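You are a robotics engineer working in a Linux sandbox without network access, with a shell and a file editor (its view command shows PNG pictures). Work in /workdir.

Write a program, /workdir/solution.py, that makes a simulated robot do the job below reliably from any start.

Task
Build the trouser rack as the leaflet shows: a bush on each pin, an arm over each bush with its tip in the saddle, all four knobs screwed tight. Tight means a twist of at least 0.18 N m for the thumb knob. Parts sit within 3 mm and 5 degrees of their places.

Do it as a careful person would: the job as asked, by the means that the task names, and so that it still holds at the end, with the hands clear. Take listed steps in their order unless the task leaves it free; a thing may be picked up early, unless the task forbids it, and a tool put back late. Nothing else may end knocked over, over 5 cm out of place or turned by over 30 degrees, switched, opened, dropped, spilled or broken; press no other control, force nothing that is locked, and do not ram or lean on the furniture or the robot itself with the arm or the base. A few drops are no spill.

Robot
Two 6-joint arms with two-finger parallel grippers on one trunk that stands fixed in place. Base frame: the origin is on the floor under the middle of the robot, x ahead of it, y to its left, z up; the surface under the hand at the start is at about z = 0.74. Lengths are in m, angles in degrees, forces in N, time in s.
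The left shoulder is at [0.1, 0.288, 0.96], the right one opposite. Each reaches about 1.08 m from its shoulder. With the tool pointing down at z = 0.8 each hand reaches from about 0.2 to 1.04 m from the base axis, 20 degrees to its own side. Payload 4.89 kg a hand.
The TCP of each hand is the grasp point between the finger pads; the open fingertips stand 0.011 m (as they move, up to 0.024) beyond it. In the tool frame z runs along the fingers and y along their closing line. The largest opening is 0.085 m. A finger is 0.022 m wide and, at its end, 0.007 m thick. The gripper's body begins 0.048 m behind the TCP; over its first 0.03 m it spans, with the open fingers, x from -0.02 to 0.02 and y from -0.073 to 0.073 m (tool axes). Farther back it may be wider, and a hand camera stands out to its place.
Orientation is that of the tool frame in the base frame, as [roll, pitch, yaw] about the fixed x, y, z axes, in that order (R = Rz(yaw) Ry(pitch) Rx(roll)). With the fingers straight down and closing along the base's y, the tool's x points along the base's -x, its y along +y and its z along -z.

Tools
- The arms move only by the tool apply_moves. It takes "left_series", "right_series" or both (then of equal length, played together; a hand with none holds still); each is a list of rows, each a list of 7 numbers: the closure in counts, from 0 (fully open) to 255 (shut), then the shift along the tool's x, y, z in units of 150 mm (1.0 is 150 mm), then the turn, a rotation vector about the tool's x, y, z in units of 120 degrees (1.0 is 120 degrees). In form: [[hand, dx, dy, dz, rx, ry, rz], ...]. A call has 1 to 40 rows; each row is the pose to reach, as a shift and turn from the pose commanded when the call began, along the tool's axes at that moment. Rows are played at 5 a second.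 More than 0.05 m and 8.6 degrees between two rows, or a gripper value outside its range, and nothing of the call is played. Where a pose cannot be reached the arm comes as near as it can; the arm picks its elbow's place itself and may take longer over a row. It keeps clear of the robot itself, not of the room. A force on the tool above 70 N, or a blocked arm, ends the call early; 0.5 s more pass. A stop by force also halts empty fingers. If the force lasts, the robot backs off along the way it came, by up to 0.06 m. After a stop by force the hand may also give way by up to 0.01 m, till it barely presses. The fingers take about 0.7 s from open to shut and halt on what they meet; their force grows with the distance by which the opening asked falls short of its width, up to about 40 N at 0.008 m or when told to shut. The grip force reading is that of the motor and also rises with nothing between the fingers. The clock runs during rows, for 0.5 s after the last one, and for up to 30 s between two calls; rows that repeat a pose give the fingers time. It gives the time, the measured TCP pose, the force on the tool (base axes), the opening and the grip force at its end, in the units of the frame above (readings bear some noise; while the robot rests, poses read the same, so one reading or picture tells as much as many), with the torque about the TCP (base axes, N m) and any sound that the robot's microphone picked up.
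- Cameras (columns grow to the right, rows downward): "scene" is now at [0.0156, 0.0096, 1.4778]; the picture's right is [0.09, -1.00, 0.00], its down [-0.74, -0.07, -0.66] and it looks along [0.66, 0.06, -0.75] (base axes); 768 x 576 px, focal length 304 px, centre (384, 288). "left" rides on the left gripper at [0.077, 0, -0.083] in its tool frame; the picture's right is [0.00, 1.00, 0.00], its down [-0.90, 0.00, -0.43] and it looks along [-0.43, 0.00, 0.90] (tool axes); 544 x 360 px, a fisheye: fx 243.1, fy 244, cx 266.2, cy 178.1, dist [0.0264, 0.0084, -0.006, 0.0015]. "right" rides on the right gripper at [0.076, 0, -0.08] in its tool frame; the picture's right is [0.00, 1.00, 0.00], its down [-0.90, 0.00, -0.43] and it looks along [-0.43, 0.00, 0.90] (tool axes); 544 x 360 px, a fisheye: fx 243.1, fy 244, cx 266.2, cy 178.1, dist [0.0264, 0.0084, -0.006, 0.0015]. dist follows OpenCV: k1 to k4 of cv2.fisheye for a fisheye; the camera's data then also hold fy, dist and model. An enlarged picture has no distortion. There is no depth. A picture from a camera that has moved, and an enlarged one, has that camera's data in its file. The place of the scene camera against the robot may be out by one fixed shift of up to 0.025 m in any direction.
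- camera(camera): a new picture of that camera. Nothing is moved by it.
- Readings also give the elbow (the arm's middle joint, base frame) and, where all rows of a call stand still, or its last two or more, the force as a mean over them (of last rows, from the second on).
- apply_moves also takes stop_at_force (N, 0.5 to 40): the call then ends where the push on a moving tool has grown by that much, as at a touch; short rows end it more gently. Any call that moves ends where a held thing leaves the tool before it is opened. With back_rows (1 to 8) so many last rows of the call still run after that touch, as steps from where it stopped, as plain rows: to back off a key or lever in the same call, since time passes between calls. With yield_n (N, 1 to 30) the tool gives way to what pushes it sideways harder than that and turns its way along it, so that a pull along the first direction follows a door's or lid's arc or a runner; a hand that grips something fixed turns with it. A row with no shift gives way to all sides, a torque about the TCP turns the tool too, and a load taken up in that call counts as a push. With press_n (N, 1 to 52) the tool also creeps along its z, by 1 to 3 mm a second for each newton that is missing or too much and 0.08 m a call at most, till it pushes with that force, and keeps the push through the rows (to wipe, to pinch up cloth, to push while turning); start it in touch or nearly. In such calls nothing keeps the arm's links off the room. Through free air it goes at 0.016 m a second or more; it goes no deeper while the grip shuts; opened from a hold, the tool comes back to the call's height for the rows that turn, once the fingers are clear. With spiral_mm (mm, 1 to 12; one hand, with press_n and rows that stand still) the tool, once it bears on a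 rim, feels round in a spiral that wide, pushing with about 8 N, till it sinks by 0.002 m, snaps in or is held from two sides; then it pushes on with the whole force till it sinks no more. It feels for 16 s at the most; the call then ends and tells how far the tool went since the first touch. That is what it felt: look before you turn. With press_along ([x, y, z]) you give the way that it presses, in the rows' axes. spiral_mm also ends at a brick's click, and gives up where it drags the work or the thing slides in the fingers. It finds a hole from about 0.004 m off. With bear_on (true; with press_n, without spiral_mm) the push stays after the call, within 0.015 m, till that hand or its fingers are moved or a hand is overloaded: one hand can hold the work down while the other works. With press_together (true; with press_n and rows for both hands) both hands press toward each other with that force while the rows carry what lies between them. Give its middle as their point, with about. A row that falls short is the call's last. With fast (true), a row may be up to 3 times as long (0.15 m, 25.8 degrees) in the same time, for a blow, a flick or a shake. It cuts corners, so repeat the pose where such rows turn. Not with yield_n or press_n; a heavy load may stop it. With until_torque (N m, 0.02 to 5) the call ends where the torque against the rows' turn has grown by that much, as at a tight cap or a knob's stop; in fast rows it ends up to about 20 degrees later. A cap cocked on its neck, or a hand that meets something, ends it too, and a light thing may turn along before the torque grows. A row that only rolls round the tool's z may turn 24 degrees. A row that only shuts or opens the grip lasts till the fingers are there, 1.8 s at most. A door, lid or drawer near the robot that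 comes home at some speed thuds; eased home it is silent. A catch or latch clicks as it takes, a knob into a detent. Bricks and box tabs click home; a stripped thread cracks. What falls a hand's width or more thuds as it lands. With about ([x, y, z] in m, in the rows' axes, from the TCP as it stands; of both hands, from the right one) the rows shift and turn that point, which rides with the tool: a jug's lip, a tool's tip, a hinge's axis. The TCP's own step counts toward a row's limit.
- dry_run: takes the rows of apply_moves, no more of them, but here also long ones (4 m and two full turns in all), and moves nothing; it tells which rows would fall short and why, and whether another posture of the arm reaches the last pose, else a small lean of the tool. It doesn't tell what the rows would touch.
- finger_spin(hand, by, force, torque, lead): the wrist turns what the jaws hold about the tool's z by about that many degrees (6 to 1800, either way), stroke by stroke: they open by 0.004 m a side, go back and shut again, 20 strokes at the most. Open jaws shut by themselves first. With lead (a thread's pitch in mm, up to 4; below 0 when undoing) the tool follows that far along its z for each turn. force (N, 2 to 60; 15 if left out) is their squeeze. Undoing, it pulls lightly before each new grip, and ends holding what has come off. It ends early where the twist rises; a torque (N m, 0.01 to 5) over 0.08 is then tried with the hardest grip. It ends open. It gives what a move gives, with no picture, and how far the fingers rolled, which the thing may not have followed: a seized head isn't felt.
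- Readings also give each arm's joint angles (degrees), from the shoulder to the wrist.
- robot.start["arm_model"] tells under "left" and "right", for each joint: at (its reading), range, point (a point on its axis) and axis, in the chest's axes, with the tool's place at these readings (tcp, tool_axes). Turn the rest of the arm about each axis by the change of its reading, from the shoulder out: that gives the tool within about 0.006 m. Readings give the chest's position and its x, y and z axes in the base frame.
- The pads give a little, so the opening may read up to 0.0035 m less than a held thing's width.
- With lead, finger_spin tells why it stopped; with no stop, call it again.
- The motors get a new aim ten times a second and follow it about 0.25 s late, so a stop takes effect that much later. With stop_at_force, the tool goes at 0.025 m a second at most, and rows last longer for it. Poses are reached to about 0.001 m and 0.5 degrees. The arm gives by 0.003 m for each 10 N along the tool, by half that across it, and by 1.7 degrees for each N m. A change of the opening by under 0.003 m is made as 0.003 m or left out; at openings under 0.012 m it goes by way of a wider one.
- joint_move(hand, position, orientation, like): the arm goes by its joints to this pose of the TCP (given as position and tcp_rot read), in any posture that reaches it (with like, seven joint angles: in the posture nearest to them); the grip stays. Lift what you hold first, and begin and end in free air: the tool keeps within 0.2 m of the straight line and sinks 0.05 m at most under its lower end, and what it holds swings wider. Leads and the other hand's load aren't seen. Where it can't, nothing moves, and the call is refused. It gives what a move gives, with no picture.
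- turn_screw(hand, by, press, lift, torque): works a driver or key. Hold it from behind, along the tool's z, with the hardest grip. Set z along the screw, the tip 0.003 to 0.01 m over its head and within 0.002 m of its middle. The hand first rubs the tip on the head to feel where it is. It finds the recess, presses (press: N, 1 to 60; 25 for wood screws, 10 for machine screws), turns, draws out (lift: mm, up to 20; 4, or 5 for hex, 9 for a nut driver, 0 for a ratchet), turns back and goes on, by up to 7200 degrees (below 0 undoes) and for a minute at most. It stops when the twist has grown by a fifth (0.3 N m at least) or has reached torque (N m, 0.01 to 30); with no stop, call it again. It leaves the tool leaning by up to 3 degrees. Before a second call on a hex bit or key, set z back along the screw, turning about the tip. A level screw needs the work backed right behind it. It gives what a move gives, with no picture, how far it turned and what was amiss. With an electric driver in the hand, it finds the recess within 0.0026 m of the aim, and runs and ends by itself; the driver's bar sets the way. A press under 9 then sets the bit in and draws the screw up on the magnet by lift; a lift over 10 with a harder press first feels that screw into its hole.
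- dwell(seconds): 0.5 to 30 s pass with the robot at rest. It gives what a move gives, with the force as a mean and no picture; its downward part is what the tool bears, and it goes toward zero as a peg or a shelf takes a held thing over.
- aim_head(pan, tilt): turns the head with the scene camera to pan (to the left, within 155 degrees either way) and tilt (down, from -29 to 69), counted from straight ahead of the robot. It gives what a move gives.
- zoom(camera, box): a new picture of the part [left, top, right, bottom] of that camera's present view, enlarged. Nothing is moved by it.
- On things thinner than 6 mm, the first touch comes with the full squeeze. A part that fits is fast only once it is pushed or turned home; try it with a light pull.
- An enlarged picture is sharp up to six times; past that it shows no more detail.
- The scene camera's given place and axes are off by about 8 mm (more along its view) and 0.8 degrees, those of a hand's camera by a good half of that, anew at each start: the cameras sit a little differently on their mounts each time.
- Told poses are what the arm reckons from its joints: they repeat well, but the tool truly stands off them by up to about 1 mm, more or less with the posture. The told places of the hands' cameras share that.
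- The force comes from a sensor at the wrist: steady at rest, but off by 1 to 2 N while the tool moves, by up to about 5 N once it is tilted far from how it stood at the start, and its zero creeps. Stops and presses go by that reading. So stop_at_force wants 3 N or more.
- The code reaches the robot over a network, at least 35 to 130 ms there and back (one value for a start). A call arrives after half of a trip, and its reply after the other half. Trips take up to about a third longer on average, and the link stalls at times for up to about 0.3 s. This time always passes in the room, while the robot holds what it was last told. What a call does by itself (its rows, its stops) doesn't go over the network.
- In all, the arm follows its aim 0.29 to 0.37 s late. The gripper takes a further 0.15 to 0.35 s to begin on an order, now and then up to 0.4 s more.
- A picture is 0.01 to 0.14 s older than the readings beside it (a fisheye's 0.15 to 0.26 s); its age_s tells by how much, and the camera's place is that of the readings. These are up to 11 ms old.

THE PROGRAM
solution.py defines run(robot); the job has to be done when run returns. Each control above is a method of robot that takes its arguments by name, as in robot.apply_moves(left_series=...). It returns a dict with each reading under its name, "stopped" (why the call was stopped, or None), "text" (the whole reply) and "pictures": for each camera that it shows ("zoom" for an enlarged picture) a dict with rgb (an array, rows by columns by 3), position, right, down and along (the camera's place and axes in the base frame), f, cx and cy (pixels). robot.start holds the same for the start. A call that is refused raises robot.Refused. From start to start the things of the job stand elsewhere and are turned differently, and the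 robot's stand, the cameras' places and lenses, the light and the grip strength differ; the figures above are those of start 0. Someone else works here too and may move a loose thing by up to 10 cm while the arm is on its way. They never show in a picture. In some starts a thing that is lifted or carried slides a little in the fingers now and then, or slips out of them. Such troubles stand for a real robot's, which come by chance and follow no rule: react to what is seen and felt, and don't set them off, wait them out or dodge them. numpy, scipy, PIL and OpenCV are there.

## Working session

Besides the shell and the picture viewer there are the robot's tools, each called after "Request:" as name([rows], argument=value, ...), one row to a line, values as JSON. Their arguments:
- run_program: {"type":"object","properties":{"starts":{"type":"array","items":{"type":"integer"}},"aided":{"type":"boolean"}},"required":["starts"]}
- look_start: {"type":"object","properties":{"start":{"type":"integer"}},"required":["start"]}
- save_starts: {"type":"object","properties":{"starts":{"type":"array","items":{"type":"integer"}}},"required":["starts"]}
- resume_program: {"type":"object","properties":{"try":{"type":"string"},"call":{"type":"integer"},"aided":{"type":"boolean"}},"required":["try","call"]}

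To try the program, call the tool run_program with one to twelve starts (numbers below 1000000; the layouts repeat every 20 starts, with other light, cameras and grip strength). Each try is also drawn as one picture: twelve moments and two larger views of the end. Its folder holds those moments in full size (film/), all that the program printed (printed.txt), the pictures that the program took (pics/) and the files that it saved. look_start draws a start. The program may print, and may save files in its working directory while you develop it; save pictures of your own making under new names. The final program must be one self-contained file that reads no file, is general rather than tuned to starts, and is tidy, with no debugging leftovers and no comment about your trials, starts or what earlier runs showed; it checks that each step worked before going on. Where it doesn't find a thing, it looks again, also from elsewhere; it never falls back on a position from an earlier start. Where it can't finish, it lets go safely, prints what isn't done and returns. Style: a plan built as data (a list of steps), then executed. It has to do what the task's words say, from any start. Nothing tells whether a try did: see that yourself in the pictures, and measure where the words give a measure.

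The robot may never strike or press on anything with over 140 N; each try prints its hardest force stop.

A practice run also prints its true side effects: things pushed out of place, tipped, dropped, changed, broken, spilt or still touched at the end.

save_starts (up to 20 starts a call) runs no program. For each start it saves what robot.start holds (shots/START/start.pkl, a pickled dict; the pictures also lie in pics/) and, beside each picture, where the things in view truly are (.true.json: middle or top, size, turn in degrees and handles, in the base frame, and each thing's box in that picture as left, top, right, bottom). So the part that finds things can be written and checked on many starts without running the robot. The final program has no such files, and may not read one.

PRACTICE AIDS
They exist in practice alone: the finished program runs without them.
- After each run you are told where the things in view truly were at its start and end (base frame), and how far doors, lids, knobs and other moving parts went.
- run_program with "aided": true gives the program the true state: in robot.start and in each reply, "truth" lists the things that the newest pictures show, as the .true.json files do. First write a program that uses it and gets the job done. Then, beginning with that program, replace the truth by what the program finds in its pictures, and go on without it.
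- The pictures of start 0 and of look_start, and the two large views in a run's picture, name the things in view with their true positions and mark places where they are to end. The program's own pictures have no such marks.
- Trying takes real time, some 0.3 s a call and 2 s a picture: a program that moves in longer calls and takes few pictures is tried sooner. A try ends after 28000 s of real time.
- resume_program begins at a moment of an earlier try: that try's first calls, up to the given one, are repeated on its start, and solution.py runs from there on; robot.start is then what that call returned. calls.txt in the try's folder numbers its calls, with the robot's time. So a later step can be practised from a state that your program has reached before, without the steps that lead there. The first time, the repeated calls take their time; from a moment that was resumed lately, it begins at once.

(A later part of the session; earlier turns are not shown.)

```bash
cd /workdir/dev/src; cat 55_bench.py 60_setup.py
```

```text
# ---------------------------------------------------------------------------------- the bench

BOARD_TOP = 0.748
CARRY = 110         # mm over the board at which the TCP crosses the work
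MAX_LEAN = 36

# Of each sort of part: the opening that it is approached with (mm), the least scores for spotting
# and for recognising it, and its height (mm) as it meets what it goes on and once it is seated.
Sort = collections.namedtuple("Sort", "opening spotted recognised meets seat")
SORTS = {BUSH: Sort(30, 0.38, 0.28, PIN_TOP, RAIL_TOP),
         ARM: Sort(26, 0.70, 0.33, BUSH_TOP + 6, ARM_AXIS),
         KNOB: Sort(40, 0.62, 0.18, PIN_TOP - 0.8, BUSH_TOP)}

# Places on the table to look for parts at, in mm from the frame's middle and toward the hand's side.
LOOKOUTS = ((0, 330), (0, 90), (-110, 200), (110, 250), (0, 520), (110, 0), (-110, -100), (0, -250))


class Bench:
    """The robot's hands and what is known of the work on the table."""

    def __init__(self, robot):
        self.robot = robot
        self.hands = {side: Hand(robot, side) for side in ("left", "right")}
        self.frame = Thing(FRAME, shift(0.58, 0, BOARD_TOP))
        self.fitted = []        # (body, pin) of the parts on the frame
        self.loose = []         # parts spotted on the table
        self.lately = None      # where the part being dealt with was let go
        self.spoilt = []        # grips that did not work

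    def at(self, x, y, z):
        return self.frame.pose @ shift(x * MM, y * MM, z * MM)

    def local(self, point):
        return place(inverse(self.frame.pose), point) / MM

    def seat(self, body, pin):
        return Thing(body, self.at(PIN_X, pin, SORTS[body].seat))

    def rack(self, but=None):
        return [self.frame] + [self.seat(*part) for part in self.fitted if part != but]

    def obstacles(self):
        return self.rack() + self.loose + [Thing(SURROUNDINGS, self.frame.pose)]

    def forget(self, part):
        """Takes a part that the hand is about to fetch off the list of loose ones."""
        self.loose = [thing for thing in self.loose if part.clearance(thing.middle)[0] > 7 * MM]

    def travel(self, hand, goal, gap=None):
        """Takes the hand to the goal over the top of the work, turning far only where there is room."""
        way = [raised(pose, max(0, CARRY - self.local(origin(pose))[2])) for pose in (hand.aim, goal)]
        if abs(hand.posture(goal)[1] - hand.twist) > 100:
            clearing = origin(self.at(-40, 150 * hand.sign, CARRY + 20))
            way[1:1] = [shift(clearing - origin(pose)) @ pose for pose in way]
        elif distance(origin(hand.aim)[:2], origin(goal)[:2]) < 6 * MM:
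            way = []
        hand.move(*way, goal, step=0.025 if hand.held else 0.04, rest=2, gap=gap)

    def stand(self, hand, tool, gap=None):
        """Takes the hand to a viewpoint, or as near to it as its reach and the surroundings allow."""
        around, points = Thing(SURROUNDINGS, self.frame.pose), hull(gap or hand.gap)
        home = unit((SHOULDER * [1, hand.sign, 1] - origin(tool)) * [1, 1, 0])
        for _ in range(80):
            if hand.posture(tool)[0] > 2 * MM and around.clearance(place(tool, points)).min() > 0:
                break
            tool = shift(4 * MM * home) @ tool
        self.travel(hand, tool, gap)

    def choose(self, hand, options, gap, obstacles, floor):
        """The cheapest of the (cost, tool pose) options, once the want of room at each is counted in."""
        points = np.vstack([hull(gap) - back * Z for back in (0, 0.03)])
        choice, least = None, np.inf
        options = [(cost + abs(hand.posture(tool)[1]) / 15, tool) for cost, tool in options
                   if hand.reaches(tool) and hand.reaches(tool @ shift(-0.045 * Z))]
        for cost, tool in sorted(options, key=lambda option: option[0]):
            if cost >= least:
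                break
            there = place(tool, points)
            room = min(there[:, 2].min() - floor + 5 * MM, *(thing.clearance(there).min() for thing in obstacles))
            cost += max(0, 6 - room / MM) ** 3
            cost += 60 * sum(abs(place(spoilt, points) - there).max() < 0.03 for spoilt in self.spoilt)
            if cost < least:
                choice, least = tool, cost
        if choice is None:
            raise Failed(f"the {hand.side} hand cannot reach there")
        return choice

    def survey(self, hand, x, y):
        """Notes the loose parts that a look from high above this place shows."""
        self.stand(hand, tool_pose(origin(self.at(x - 70, y, 240))), gap=0.085)
        shot = hand.zoom((100, 0, 432, 240))
        view, rack = TopView(shot, origin(self.at(x, y, 8))), self.rack()
        self.loose = []
        for body, sort in SORTS.items():
            for thing in view.spot(body):
                spots = place(thing.pose, body.middle + np.outer((-0.08, 0, 0.08), X) * (body is ARM))
                sightlines = spots[:, None] + np.linspace(0, 0.07, 15)[:, None] * unit(shot.eye - spots)[:, None]
                gaps = [min(fixed.clearance(line).min() for fixed in rack) for line in sightlines]
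                if thing.match > sort.spotted and max(gaps) > 3 * MM:
                    self.loose.append(thing)

    def examine(self, hand, guess, screens):
        """The pose of the part near the guess, from close looks at it."""
        gap = SORTS[guess.body].opening * MM
        if guess.body is ARM:
            point, radius = place(guess.pose, -0.04 * X), 0.07
            views = [(45, 0), (-45, 0)]
            yaw = (heading(guess.pose[:3, 0]) + 90) % 180 - 90
        else:
            point, radius = guess.middle, 0.035
            views = [(45, 0), (-45, 0), (0, 60 * hand.sign)]
            yaw = heading(self.frame.pose[:3, 0])
        over = np.r_[point[:2], max(BOARD_TOP + CARRY * MM, point[2] + 0.08)]
        shots = []
        for aside, swivel in views:
            self.stand(hand, tool_pose(over, yaw + swivel) @ shift(aside * MM * Y), gap)
            shots.append(hand.look(point, radius))
        return (recognise_arm if guess.body is ARM else recognise_round)(guess, shots, screens)

    def guesses(self, hand, body):
        """Yields likely poses of a loose part, looking at ever more of the table; the hand's own side first."""
        tried = []
        for least_y, (x, y) in itertools.product((0, -np.inf), LOOKOUTS):
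            for _ in range(3):
                self.survey(hand, x, y * hand.sign)
                fresh = [thing for thing in self.loose if thing.body is body
                         and self.local(thing.middle)[1] * hand.sign > least_y
                         and abs(self.local(thing.middle)[0]) < 240
                         and hand.posture(tool_pose(thing.middle))[0] > 0
                         and all(distance(thing.middle, spot) > 12 * MM for side, spot in tried if side == least_y)]
                if not fresh:
                    break
                guess = fresh[0]
                tried.append((least_y, guess.middle))
                if body is ARM:
                    yaw = (heading(guess.pose[:3, 0]) + 90) % 180 - 90
                    self.stand(hand, tool_pose(guess.middle + 0.18 * Z, yaw), gap=0.085)
                    yield from recognise_rod(guess, [hand.zoom((125, 0, 407, 282))], self.rack())
                else:
                    yield guess

    def find(self, hand, body, lately=None):
        """A loose part of this body, looked for first where it lately was."""
        for guess in itertools.chain([lately] if lately else [], self.guesses(hand, body)):
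            part = self.examine(hand, guess, self.rack())
            taken = any(distance(part.middle, self.seat(*it).middle) < 0.01 for it in self.fitted if it[0] is body)
            if part.match > SORTS[body].recognised and not taken:
                return part
        raise Failed(f"no loose {body.name} is to be seen within the {hand.side} hand's reach")


# ------------------------------------------------------------------ the frame and the cameras

def park(bench):
    """Takes both hands clear of the work and out of the head camera's sight."""
    for hand in sorted(bench.hands.values(), key=lambda hand: hand.aim[2, 3]):
        rest = tool_pose((0.45, 0.52 * hand.sign, 1.06))
        if not np.allclose(hand.aim, rest, atol=0.01):
            bench.travel(hand, rest)


def take_turn(bench, side):
    """The hand of this side, once the other one is out of its way."""
    hand = bench.hands[side]
    if any(other.aim[2, 3] < 1.05 for other in bench.hands.values() if other is not hand):
        park(bench)
    return hand


def spot_frame(bench):
    """Finds the frame to within a few centimetres with the head camera."""
    park(bench)
    for pan, tilt in ((0, 52), (0, 40), (20, 52), (-20, 52)):
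        bench.robot.aim_head(pan=pan, tilt=tilt)
        picture = bench.robot.camera(camera="scene")["pictures"]["scene"]
        guess = Thing(FRAME, turn(Z, pan) @ shift(0.74 / np.tan(np.radians(tilt)), 0, BOARD_TOP))
        frame = recognise_frame(guess, [Shot(picture, told_pose(picture))], 250, 5, range(-30, 31, 3))
        if frame.match > 0.3:
            bench.frame = frame
            return
    raise Failed("the head camera does not show the frame")


def find_frame(bench, side):
    """Finds the frame to within a few millimetres with a hand camera."""
    hand, shots = take_turn(bench, side), []
    for yaw in (0, 60 * hand.sign):
        bench.stand(hand, tool_pose(origin(bench.at(-20, 20 * hand.sign, 190)), yaw), None if hand.held else 0.085)
        shots.append(hand.zoom((110, 0, 422, 290)))
    frame = recognise_frame(bench.frame, shots, 90, 2, range(-3, 4))
    if frame.match < 0.25:
        raise Failed(f"the {side} camera does not show the frame")
    bench.frame = frame


def find_fingers(bench, side):
    """Corrects the place of a hand's camera by where it sees the finger pads."""
    hand = take_turn(bench, side)
    for x, y, gap in ((-60, 0, 0.0285), (-90, 60, 0.024), (-30, 100, 0.032)):
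        bench.stand(hand, tool_pose(origin(bench.at(x, y * hand.sign, CARRY))), gap)
        shot = hand.look(place(hand.pose, 0.01 * Z), 0.035)
        pads = scan(shot.screens.pop(), [shot], lattice((15, 15, 18), 1.5), 1.0)
        pads = fit(pads, [shot], (5, 5, 5, 0, 0, 0), (1, 0.5, 0.25, 0.12))
        if pads.match > 0.45:
            hand.mount = inverse(pads.pose) @ shot.camera
            return
    raise Failed(f"the {side} camera does not show its fingers")


def true_up_camera(bench, side, pin):
    """Corrects the pose of a hand's camera so that a seated bush is in one place from every viewpoint."""
    hand, bush, shots = take_turn(bench, side), bench.seat(BUSH, pin), []
    for aside, height, yaw in ((0, 0, 80), (50, 0, 0), (0, 80, 0), (-50, 0, 0), (0, 0, -80)):
        bench.stand(hand, tool_pose(origin(bench.at(PIN_X, pin + aside, CARRY + height)), yaw), 0.04)
        shots.append(hand.look(bush.middle, 0.03))
    bush = recognise_round(bush, shots, [bench.frame])
    # The unknowns: the camera's shift (mm) and turn about the fingertips (degrees), and the bush's shift (mm).
    tips = 0.02 * Z
    ray = unit(tips - origin(hand.mount))
    rows = [np.c_[0.4 * np.eye(3) - 0.33 * np.outer(ray, ray), np.zeros((3, 6))], 0.15 * np.eye(3, 9, 3)]
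    misses = [np.zeros(6)]
    for shot in shots:
        seen = sharpen(bush, [shot], (1, 1, 1, 0.5, 0.5, 0), [bench.frame])
        if seen.match < SORTS[BUSH].recognised:
            raise Failed(f"the {side} camera does not show the bush from all sides")
        point = place(inverse(shot.tool), seen.middle)
        ray = unit(point - origin(hand.mount))
        weight = np.eye(3) - 0.8 * np.outer(ray, ray)
        lever = np.radians(np.cross(np.eye(3), (point - tips) / MM)).T
        rows.append(weight @ np.c_[np.eye(3), lever, -shot.tool[:3, :3].T])
        misses.append(weight @ (place(inverse(shot.tool), bush.middle) - point) / MM)
    change = np.linalg.lstsq(np.vstack(rows), np.concatenate(misses), rcond=None)[0]
    hand.mount = shift(change[:3] * MM) @ turn_about(tips, turn(change[3:6])) @ hand.mount


def sight(bench, hand, pin, tool):
    """The uppermost thing on a pin, seen from both sides of this tool pose; the frame is set by the pin."""
    body, height = BARE_PIN, 0
    if (ARM, pin) in bench.fitted:
        body = PIN_WITH_ARM
    elif (BUSH, pin) in bench.fitted:
        body, height = BUSH, RAIL_TOP
    top, shots = Thing(body, bench.at(PIN_X, pin, height)), []
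    for aside in (0.06, -0.06):
        view = tool @ shift(0, aside, -0.045)
        bench.stand(hand, raised(view, CARRY - bench.local(origin(view))[2]))
        shots.append(hand.look(top.middle, 0.028))
    top = scan(top, shots, lattice((9, 9, 3), 0.75), 0.5)
    top = fit(top, shots, (1, 1, 1, 0, 0, 0), (0.5, 0.3, 0.15))
    if top.match < 0.22:
        raise Moved("the pin is not where the frame was last seen")
    end = fit(Thing(PIN_END, raised(top.pose, -height)), shots, (0.2, 0.2, 0, 0, 0, 0), (0.2, 0.15))
    bench.frame = bench.frame.moved(shift(origin(end.pose) - origin(bench.at(PIN_X, pin, 0))))
    return top


def sight_both(bench, hand, pin, tool):
    """Like sight, and the frame's heading is set by the line to the next pin."""
    other = next(y for y in PIN_YS if y * pin > 0 and y != pin)
    across = bench.frame.pose[:3, 1] * (other - pin) * MM
    sight(bench, hand, other, shift(across) @ tool)
    there = origin(bench.at(PIN_X, other, 0))
    top = sight(bench, hand, pin, tool)
    here = origin(bench.at(PIN_X, pin, 0))
    if abs(distance(here, there) - np.linalg.norm(across)) > 1.2 * MM:
        raise Moved("the pins do not seem to stand as far apart as they should")
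    bench.frame = bench.frame.moved(turn_about(here, turn(Z, heading(there - here) - heading(across))))
    return top
```

```bash
cd /workdir/dev/src; cat 65_handle.py 70_build.py 80_plan.py; cat ../build.sh ../trace.py
```

```text
# ---------------------------------------------------------------- taking and putting down parts

def lowest(thing):
    """The height of a part's lowest point; of an arm, that of its eye."""
    thing = Thing(EYE, thing.pose) if thing.body is ARM else thing
    return thing.edges(thing.middle + X)[0][:, 2].min()


def arm_grips(arm, floor):
    """Yields (cost, tool pose) for grips on the sleeve near the eye, as deep as the floor allows."""
    along = arm.pose[:3, 0]
    for back, way in itertools.product((55, 70, 85), (0, 180)):
        point = place(arm.pose, -back * MM * X)
        depth = min(point[2] - floor - 1.2 * MM, 10 * MM)
        tool = tool_pose(point, heading(along) + way, swing(along * [1, 1, 0], along))
        yield back - 55 + way / 6, tool @ shift((depth - fingertip(0.014)) * Z)


def round_grips(part):
    """Yields (cost, tool pose) for grips across a bush's or knob's axis; the nearer along it, the cheaper."""
    for spin, pitch in itertools.product(range(15, 375, 30 if part.body is KNOB else 15), range(-180, 180, 10)):
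        slant = np.sin(np.radians(pitch))
        tool = turn(Y, pitch + 180)
        if abs(pitch) <= 40:
            tips = np.array([-5.5 * slant, 0, (5.4 if part.body is BUSH else 2.6) + 10.5 * abs(slant)]) * MM
        else:
            tips = part.body.middle + 4 * MM * tool[:3, 2]
        tool = part.pose @ turn(Z, spin) @ shift(tips) @ tool @ shift(-fingertip(0.014) * Z)
        lean = angle_between(tool[:3, 2], -Z)
        if lean <= MAX_LEAN:
            yield 0.6 * lean + abs(pitch), tool


def pick_up(bench, hand, part, pin):
    """Takes the part by the best grip that there is room for, and lifts it."""
    body, opening = part.body, SORTS[part.body].opening * MM
    if body is ARM:
        floor = min(bench.frame.pose[2, 3], place(part.pose, -0.055 * X)[2] - 7 * MM)
        to_seat = bench.seat(ARM, pin).pose @ inverse(shift(origin(part.pose)) @ turn(Z, heading(part.pose[:3, 0])))
        grips = [(cost, tool) for cost, tool in arm_grips(part, floor) if hand.reaches(to_seat @ tool)]
    else:
        floor, grips = lowest(part), round_grips(part)
    bench.forget(part)
    tool = bench.choose(hand, grips, opening, bench.obstacles(), floor)
    bench.spoilt.append(tool)
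    bench.travel(hand, tool @ shift(-0.045 * Z), opening)
    landmark = Thing(EYE, part.pose) if body is ARM else part
    again = fit(landmark, [hand.look(landmark.middle, 0.03)], (0.3, 0.3, 0, 0, 0, 0), (0.5, 0.3), bench.rack())
    if again.match < 0.6 * SORTS[body].recognised:
        raise Failed(f"the {body.name} is no longer where it was seen")
    if hand.feel(tool, 6):
        if distance(origin(hand.pose), origin(tool)) > 4 * MM:
            raise Failed(f"the fingers met something on their way down to the {body.name}")
        hand.move(hand.pose @ shift(-MM * Z))
    hand.set_gap(0)
    held = part.moved(inverse(hand.pose))
    pinch = place(held.pose, place(inverse(held.pose), np.zeros(3)) * X) if body is ARM else held.middle
    along = held.pose[:3, 0] if body is ARM else held.axis
    hand.held = held.moved(shift(-pinch * Y) @ turn_about(pinch, turn(swing(along, along * [1, 0, 1]))))
    if hand.gap < 9 * MM:
        raise Failed(f"the fingers missed the {body.name}")
    hand.move(hand.aim @ shift(-0.045 * Z), step=0.012, rest=2)
    gauge(hand)
    bench.spoilt.pop()


def gauge(hand):
    """Measures how the part sits between the fingers now."""
    body = hand.held.body
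    if hand.gap < 9 * MM:
        raise Failed(f"the {body.name} has left the fingers")
    before = hand.held.moved(hand.pose)
    shots = [hand.look(origin(before.pose) if body is ARM else before.middle, 0.028)]
    slack, pitches = (1, 0.3, 1, 0.5, 3, 0), (0, -10, 10, -20, 20)
    if body is ARM:
        shots.append(hand.zoom((166, 0, 366, 200)))
        slack, pitches = (1, 1, 2, 5, 2, 0.5), (0, -2, 2, -4, 4, -7, 7, -10, 10)
    offsets = lattice((8, 0, 8), 1) @ hand.pose[:3, :3].T
    pinch, across = place(hand.pose, 0.016 * Z), hand.pose[:3, 1]
    shifted = best(scan(before.moved(turn_about(pinch, turn(across, pitch))), shots, offsets, 0.7) for pitch in pitches)
    still, shifted = (sharpen(fit(start, shots, slack, (0.6,)), shots, slack) for start in (before, shifted))
    now = shifted if shifted.match > 1.15 * still.match else still
    if now.match < 0.6 * SORTS[body].recognised:
        raise Failed(f"the {body.name} does not show between the fingers")
    hand.held = now.moved(inverse(hand.pose))


def release(hand, gap):
    """Opens the fingers and draws them straight back."""
    hand.set_gap(gap)
    hand.held = None
    hand.move(hand.aim @ shift(-0.045 * Z), step=0.015)


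def put_down(bench, hand):
    """Stands the held part on a free place, as near upright as the hand can lean, and tells where."""
    held, opening = hand.held, SORTS[hand.held.body].opening * MM
    if held.body is ARM:
        places, limit = [bench.at(PIN_X, y * hand.sign, RAIL_TOP) for y in (90, 0)], 24
    else:
        spots = ((-40, 90), (-40, 0), (0, 290), (-60, 340), (60, 340), (0, 390))
        places, limit = [bench.at(x, y * hand.sign, 0) for x, y in spots], MAX_LEAN - 3
        places.sort(key=lambda spot: -min(0.06, *(it.clearance(origin(spot))[0] for it in bench.obstacles())))
        places = [spot @ turn(Z, spin) for spot in places[:1] for spin in range(0, 360, 20)]
    options = []
    for spot in places:
        tool = spot @ inverse(held.pose)
        lean = yaw_and_lean(tool)[1]
        tool = turn_about(origin(spot), turn(unit(lean), min(0, limit - np.linalg.norm(lean)))) @ tool
        options.append((0, shift((spot[2, 3] - lowest(held.moved(tool))) * Z) @ tool))
    tool = bench.choose(hand, options, opening, bench.obstacles(), bench.frame.pose[2, 3])
    bench.travel(hand, raised(tool, 30))
    hand.feel(raised(tool, -0.3), 5)
    part = held.moved(hand.pose)
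    release(hand, opening)
    return part.moved(turn_about(origin(part.pose), turn(swing(part.axis, Z)))) if part.axis[2] > 0.6 else part


def let_go(bench, hand):
    """Frees a hand after a step has failed: what it still holds is put down, and it draws back."""
    if hand.held and hand.gap > 9 * MM:
        return put_down(bench, hand)
    lost = hand.held and hand.held.moved(hand.pose)
    if lost or bench.local(origin(hand.pose))[2] < CARRY - 5:
        release(hand, max(0.03, hand.gap + (0.012 if hand.grip == SHUT else 0)))
    return lost and lost.moved(shift((bench.frame.pose[2, 3] - lowest(lost)) * Z))


# ---------------------------------------------------------------------------- building the rack

# How far askew (degrees) a part may sit in the fingers and still be put on its pin.
ASKEW = {BUSH: MAX_LEAN, ARM: 26, KNOB: 8}
# Where to try (mm from where the pin is seen) until the part goes on.
TRIES = ((0, 0), (0, 0), (0.6, 0), (-0.6, 0), (0, 0.6), (0, -0.6), (1.2, 0), (-1.2, 0), (0, 1.2), (0, -1.2))
THREAD_PITCH = 1 * MM
KNOB_GRIP = 26      # mm from a knob's foot up to the TCP
TIGHT, WELL_TIGHT = 0.21, 0.27      # N m; the task asks for 0.18


def bringing(hand, target):
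    """The tool pose that brings the held part to the target; a round part keeps its heading."""
    if hand.held.body is ARM:
        return target @ inverse(hand.held.pose)
    part = hand.held.moved(hand.aim)
    return shift(origin(target)) @ turn(swing(part.axis, Z)) @ shift(-origin(part.pose)) @ hand.aim


def slide_on(hand, meeting, free):
    """Lowers a bush or an arm from where it meets the pin or bush, and tells whether it went home."""
    sort = SORTS[hand.held.body]
    push = hand.press(raised(meeting, -2)) - free
    meeting = shift(push * [1, 1, 0] * SIDEWAYS_GIVE) @ meeting
    if push[2] > 1.5 and (hand.press(raised(meeting, -2)) - free)[2] > 2:
        return False
    home = raised(meeting, sort.seat - sort.meets)
    hand.feel(raised(home, -0.5), 8)
    return hand.pose[2, 3] - home[2, 3] < 1.5 * MM


def start_thread(hand, meeting, free):
    """Presses a knob on the pin and turns it a little; a light pull tells whether the thread took it."""
    pressed, foot = raised(meeting, -1.2), place(meeting, origin(hand.held.pose))
    hand.press(pressed)
    sweep = min(120, hand.twist + TWIST_LIMIT)
    hand.move(*(turn_about(foot, turn(Z, -a)) @ pressed for a in np.linspace(0, sweep, 18)))
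    slack = raised(hand.aim, 0.9)
    pull = (free - hand.press(raised(slack, 1.4)))[2]
    hand.press(slack)
    return pull > 1.5


def put_on(bench, hand, pin):
    """Puts the held part on its pin and lets go of it."""
    body, sort = hand.held.body, SORTS[hand.held.body]
    spins = [0] if body is ARM else range(0, 360, 15)
    options = [(0, bench.seat(body, pin).pose @ turn(Z, spin) @ inverse(hand.held.pose)) for spin in spins]
    tool = bench.choose(hand, options, sort.opening * MM, bench.obstacles(), bench.frame.pose[2, 3])
    top = (sight_both if body is ARM else sight)(bench, hand, pin, tool)
    centre = bench.local(origin(top.pose))
    for x, y in TRIES:
        target = bench.at(centre[0] + x, centre[1] + y, sort.meets)
        bench.travel(hand, raised(shift(origin(target) - place(tool, origin(hand.held.pose))) @ tool, 18))
        gauge(hand)
        if angle_between(hand.held.axis, -Z) > ASKEW[body] + 4:
            raise Failed(f"the {body.name} has shifted too far in the fingers")
        meeting = bringing(hand, target)
        hand.move(raised(meeting, 12), raised(meeting, 2.5), step=0.01, rest=3)
        if (start_thread if body is KNOB else slide_on)(hand, meeting, hand.force):
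            release(hand, sort.opening * MM)
            return
        hand.move(raised(hand.aim, (meeting[2, 3] - hand.aim[2, 3]) / MM + 18), step=0.008)
    raise Failed(f"the {body.name} does not go on its pin")


def on_pin(bench, part, pin):
    """Whether the part is round its pin, however high."""
    x, y, z = bench.local(origin(part.pose))
    return np.hypot(x - PIN_X, y - pin) < 2.5 and z < PIN_TOP + 1 and angle_between(part.axis, Z) < 10


def seated(bench, part, pin):
    """Whether the part is where the leaflet wants it, an arm with its tip in the saddle."""
    seat = bench.seat(part.body, pin)
    tip = -0.272 * X * (part.body is ARM)
    return (distance(origin(part.pose), origin(seat.pose)) < 1.8 * MM and angle_between(part.axis, Z) < 4
            and distance(place(part.pose, tip), place(seat.pose, tip)) < 7 * MM)


def press_eye(bench, hand, pin):
    """Pushes an arm's eye down its bush with the fingertips either side of the pin."""
    gap = 0.0155
    tool = tool_pose(origin(bench.at(PIN_X, pin, ARM_AXIS + 6)) + fingertip(gap) * Z, heading(bench.frame.pose[:3, 0]))
    bench.travel(hand, raised(tool, 20), gap)
    hand.feel(raised(tool, -3), 15)
    hand.move(raised(tool, 30), step=0.015)


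def fit_part(bench, side, body, pin):
    """Fetches a loose part, puts it on the pin and looks whether it sits there."""
    hand = take_turn(bench, side)
    for _ in range(6):
        part, bench.lately = bench.find(hand, body, bench.lately), None
        if on_pin(bench, part, pin) and body is ARM and not seated(bench, part, pin):
            press_eye(bench, hand, pin)
            part = bench.find(hand, body, part)
        if seated(bench, part, pin) or (body is KNOB and on_pin(bench, part, pin)):
            bench.fitted.append((body, pin))
            return
        pick_up(bench, hand, part, pin)
        if angle_between(hand.held.axis, -Z) > ASKEW[body]:
            bench.lately = put_down(bench, hand)
        else:
            put_on(bench, hand, pin)
            bench.lately = bench.seat(body, pin)
    raise Failed(f"the {body.name} does not come to sit on its pin")


def steps_to(degrees):
    return np.linspace(0, degrees, int(abs(degrees) / 23.9) + 2)[1:]


def regrip(hand, centre, back):
    """Opens the fingers, winds the wrist back, shuts them on the knob again and gives the torque's zero."""
    apart = counts(0.044)
    hand.roll([(apart, 0, 0)] + [(apart, -a, 0) for a in steps_to(back)])
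    hand.move(tool_pose(centre, yaw_and_lean(hand.aim)[0]))
    zero = hand.torque
    hand.set_gap(0)
    if abs(hand.gap - 0.027) > 3 * MM:
        raise Failed("the fingers did not shut on the knob")
    return zero


def pull_tight(hand, zero):
    """Turns the gripped knob on by small steps, and gives the highest twist that it bore."""
    twists = [0.0]
    while max(twists) < WELL_TIGHT and len(twists) < 14 and hand.twist > -TWIST_LIMIT:
        hand.roll([(SHUT, 4, 0)] * 2)
        twists.append(hand.steady_torque() - zero)
        if max(twists) > TIGHT and twists[-1] < max(twists) - 0.03:
            break
    return max(twists)


def screw_tight(bench, side, pin):
    """Runs a knob down its thread stroke by stroke, pulls it tight and looks whether it is right down."""
    hand, screens = take_turn(bench, side), bench.rack(but=(KNOB, pin))
    knob = bench.examine(hand, bench.seat(KNOB, pin), screens)
    if knob.match < SORTS[KNOB].recognised or not on_pin(bench, knob, pin):
        raise Moved("the knob is not where its pin was last seen")
    centre = knob.middle + (KNOB_GRIP * MM - KNOB.middle[2]) * Z
    bottom = bench.at(0, 0, SORTS[KNOB].seat + KNOB_GRIP)[2, 3]
    tool = tool_pose(centre, heading(knob.pose[:3, 0]) % 30 - 15)
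    bench.travel(hand, raised(tool, 25), 0.044)
    if hand.feel(tool, 6):
        raise Failed("the fingers met something on their way down to the knob")
    for _ in range(16):
        regrip(hand, centre, 30 * ((TWIST_LIMIT - hand.twist) // 30))
        start = hand.twist
        stroke = steps_to(30 * ((TWIST_LIMIT + start) // 30))
        stopped = hand.roll([(SHUT, a, a / 360 * THREAD_PITCH) for a in stroke], until_torque=0.12)
        centre[2] = max(bottom, centre[2] - (start - hand.twist) / 360 * THREAD_PITCH)
        if stopped and pull_tight(hand, regrip(hand, centre, 60 * (hand.twist < 0))) > TIGHT:
            break
    else:
        raise Failed("the knob does not come tight")
    release(hand, 0.044)
    if not seated(bench, bench.examine(hand, bench.seat(KNOB, pin), screens), pin):
        raise Failed("the knob is tight but not down on its arm")


# ------------------------------------------------------------------------------------- the plan

Step = collections.namedtuple("Step", "title action arguments")
STATIONS = [("left" if pin > 0 else "right", "outer" if abs(pin) > 90 else "inner", pin) for pin in PIN_YS]
ATTEMPTS = 6


def fitting(body):
    return [Step(f"put the {body.name} on the {which} {side} pin", fit_part, (side, body, pin))
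            for side, which, pin in STATIONS]


PLAN = [
    Step("spot the frame", spot_frame, ()),
    *(Step(f"see the {side} hand's fingers", find_fingers, (side,)) for side in ("right", "left")),
    Step("find the frame", find_frame, ("left",)),
    *fitting(BUSH),
    *(Step(f"true up the {side} camera", true_up_camera, (side, pin))
      for side, which, pin in reversed(STATIONS) if which == "outer"),
    *fitting(ARM),
    *(step for fit_knob, (side, which, pin) in zip(fitting(KNOB), STATIONS)
      for step in (fit_knob, Step(f"screw the {which} {side} knob tight", screw_tight, (side, pin)))),
    Step("take the hands clear", park, ()),
]


def recover(bench, trouble):
    """Frees the hands after a failure, and finds the frame anew if that is in doubt."""
    try:
        for hand in bench.hands.values():
            bench.lately = let_go(bench, hand) or bench.lately
        if isinstance(trouble, Moved):
            spot_frame(bench)
            find_frame(bench, "left")
    except (Failed, bench.robot.Refused) as more:
        print(f"While recovering: {more}")


def carry_out(bench, step):
    for _ in range(ATTEMPTS):
        try:
            step.action(bench, *step.arguments)
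            return True
        except (Failed, bench.robot.Refused) as trouble:
            print(f"Trying to {step.title}: {trouble}")
            recover(bench, trouble)
    return False


def run(robot):
    bench = Bench(robot)
    for number, step in enumerate(PLAN):
        if not carry_out(bench, step):
            carry_out(bench, PLAN[-1])
            print("Not done: " + "; ".join(left.title for left in PLAN[number:-1] or PLAN[-1:]) + ".")
            return
    print("The rack is built: four bushes, four arms, four knobs screwed tight.")
#!/bin/bash
# build.sh final | build.sh dev [python snippet]
cd /workdir/dev; cat src/*.py > ../solution.py
if [ "$1" = dev ]; then cat trace.py >> ../solution.py; echo "$2" >> ../solution.py; fi
python3 -m py_compile ../solution.py && rm -rf ../__pycache__; wc -l ../solution.py


# ======== dev trace
import pickle, time, traceback, functools
np.set_printoptions(precision=1, suppress=True, linewidth=200)
_L=open('log.txt','w'); _S=[]; _E=[]; _B=[None]; _C=[0]; _T0=time.time(); _TR=[[]]
def _log(*a): _L.write('%6.1f '%_C[0]+' '.join(str(x) for x in a)+'\n'); _L.flush()
_print=print
def print(*a): _log('PRINT',*a); _print(*a)
def _six(T): return np.r_[origin(T)*1000,rotation(T)]
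def _loc(T): return _B[0].local(origin(T))
def _tool(T):
    y,l=yaw_and_lean(T); return '%s yaw %.0f lean %s'%(_loc(T),y,l[:2].round(0))
def _truth(t):
    c=[x for x in _TR[0] if t.body.name in x['name'] and 'size' in x]
    if not c: return ''
    x=min(c,key=lambda x:distance(x['centre'],t.middle)); return '| truth d%s t%s'%((t.middle-x['centre'])*1000,x.get('tilt'))
def _thing(t): return '%s %s tilt %.1f hd %.1f m %.2f %s'%(t.body.name,_loc(t.pose),angle_between(t.axis,Z),heading(t.pose[:3,0]),t.match,_truth(t))
_N={v:k for k,v in list(globals().items()) if isinstance(v,Body)}
def _wrap(owner,name,after):
    f=getattr(owner,name) if owner else globals()[name]
    @functools.wraps(f)
    def g(*a,**k):
        n=len(_S); r=f(*a,**k); out=after(r,*a)
        if isinstance(out,tuple): _E.append((name,n,len(_S),_N[out[0].body],out[0].pose,out[0].match)); out='#%d '%(len(_E)-1)+out[1]
        if out is not None: _log(name,out)
        return r
    setattr(owner,name,g) if owner else globals().__setitem__(name,g)
def _shot(s,h,box):
    p=dict(s.picture); p['rgb']=cv2.imencode('.jpg',p['rgb'],[1,93,cv2.IMWRITE_JPEG_SAMPLING_FACTOR,cv2.IMWRITE_JPEG_SAMPLING_FACTOR_444])[1]; _S.append((p,s.camera,s.tool,s.gap,_C[0]))
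_wrap(Hand,'zoom',_shot)
_wrap(Bench,'examine',lambda r,*a:(r,_thing(r)))
_wrap(Bench,'survey',lambda r,b,h,x,y:'s%d '%(len(_S)-1)+' '.join('%s%s%.2f'%(t.body.name[0],b.local(t.middle)[:2].astype(int),t.match) for t in b.loose))
_wrap(Bench,'choose',lambda r,b,h,o,gap,obs,floor:_tool(r)+' room %.1f floor %.1f'%(min(t.clearance(place(r,hull(gap))).min() for t in obs)*1000,(place(r,hull(gap))[:,2].min()-floor)*1000))
_wrap(None,'gauge',lambda r,h:(h.held.moved(h.pose),'%s axis %s gap %.1f m %.2f %s'%(np.array2string(origin(h.held.pose)*1000,precision=2),np.degrees(np.arcsin(np.r_[h.held.axis[:2],h.held.pose[1,0]])),h.gap*1000,h.held.match,_truth(h.held.moved(h.pose)))))
_wrap(None,'sight',lambda r,b,*a:(r,'%s %s m %.2f frame %s'%(r.body.name,np.array2string(_loc(r.pose),precision=2),r.match,np.array2string(_six(b.frame.pose)[[0,1,2,5]],precision=2))))
_wrap(Hand,'press',lambda r,h,g:'F %s err %s'%(r,np.array2string((origin(h.pose)-origin(g))*1000,precision=2)))
_wrap(Hand,'feel',lambda r,h,g,f:'%s F %s err %s'%(r,h.force,(origin(h.pose)-origin(g))*1000))
_wrap(Hand,'steady_torque',lambda r,h:'%.3f gap %.1f'%(r,h.gap*1000))
_wrap(Hand,'roll',lambda r,h,rows:'%s q6 %.0f F %s T %.2f gap %.1f'%(_loc(h.pose),h.reading('joint angles')[-1],h.force,h.torque,h.gap*1000) if rows[-1][2] else None)
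for _n in ('slide_on','start_thread'): _wrap(None,_n,lambda r,h,m,f:'%s free %s'%(r,f))
for _n in ('pull_tight','press_eye','put_down'): _wrap(None,_n,lambda r,*a:_thing(r) if isinstance(r,Thing) else str(r))
def _step(r,b,s):
    x=''
    if 'fingers' in s.title or 'true up' in s.title: x=np.array2string(_six(b.hands[s.arguments[0]].mount@inverse(_M[s.arguments[0]])),precision=2)
    if 'frame' in s.title: x='%s %.2f'%(_six(b.frame.pose),b.frame.match)
    return '===== %s %s %s real %.0f call %d'%(s.title,r,x,time.time()-_T0,_Robot.n)
_wrap(None,'carry_out',_step)
_M={}
def _init(r,b,robot): _B[0]=b; _M.update({k:h.mount for k,h in b.hands.items()})
_wrap(Bench,'__init__',_init)
class _Robot:
    n=0
    def __init__(s,r): s.r=r; s.start=r.start; s.Refused=r.Refused
    def __getattr__(s,name):
        def call(**k):
            r=getattr(s.r,name)(**k); _Robot.n+=1; _C[0]=r.get('clock',_C[0])
            if r.get('truth') and name in('zoom','camera'): _TR[0]=r['truth']
            if r.get('stopped'): _log('STOP call',_Robot.n,r['stopped'][:230])
            for l in r['text'].split('\n'):
                if any(w in l.lower() for w in('sound','heard','short','microph')): _log('TEXT',l[:260])
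            return r
        return call
_run=run
def run(robot):
    try: _run(_Robot(robot))
    except Exception: _log(traceback.format_exc()); raise
    finally: pickle.dump((_S,_E),open('trace.pkl','wb'))
```

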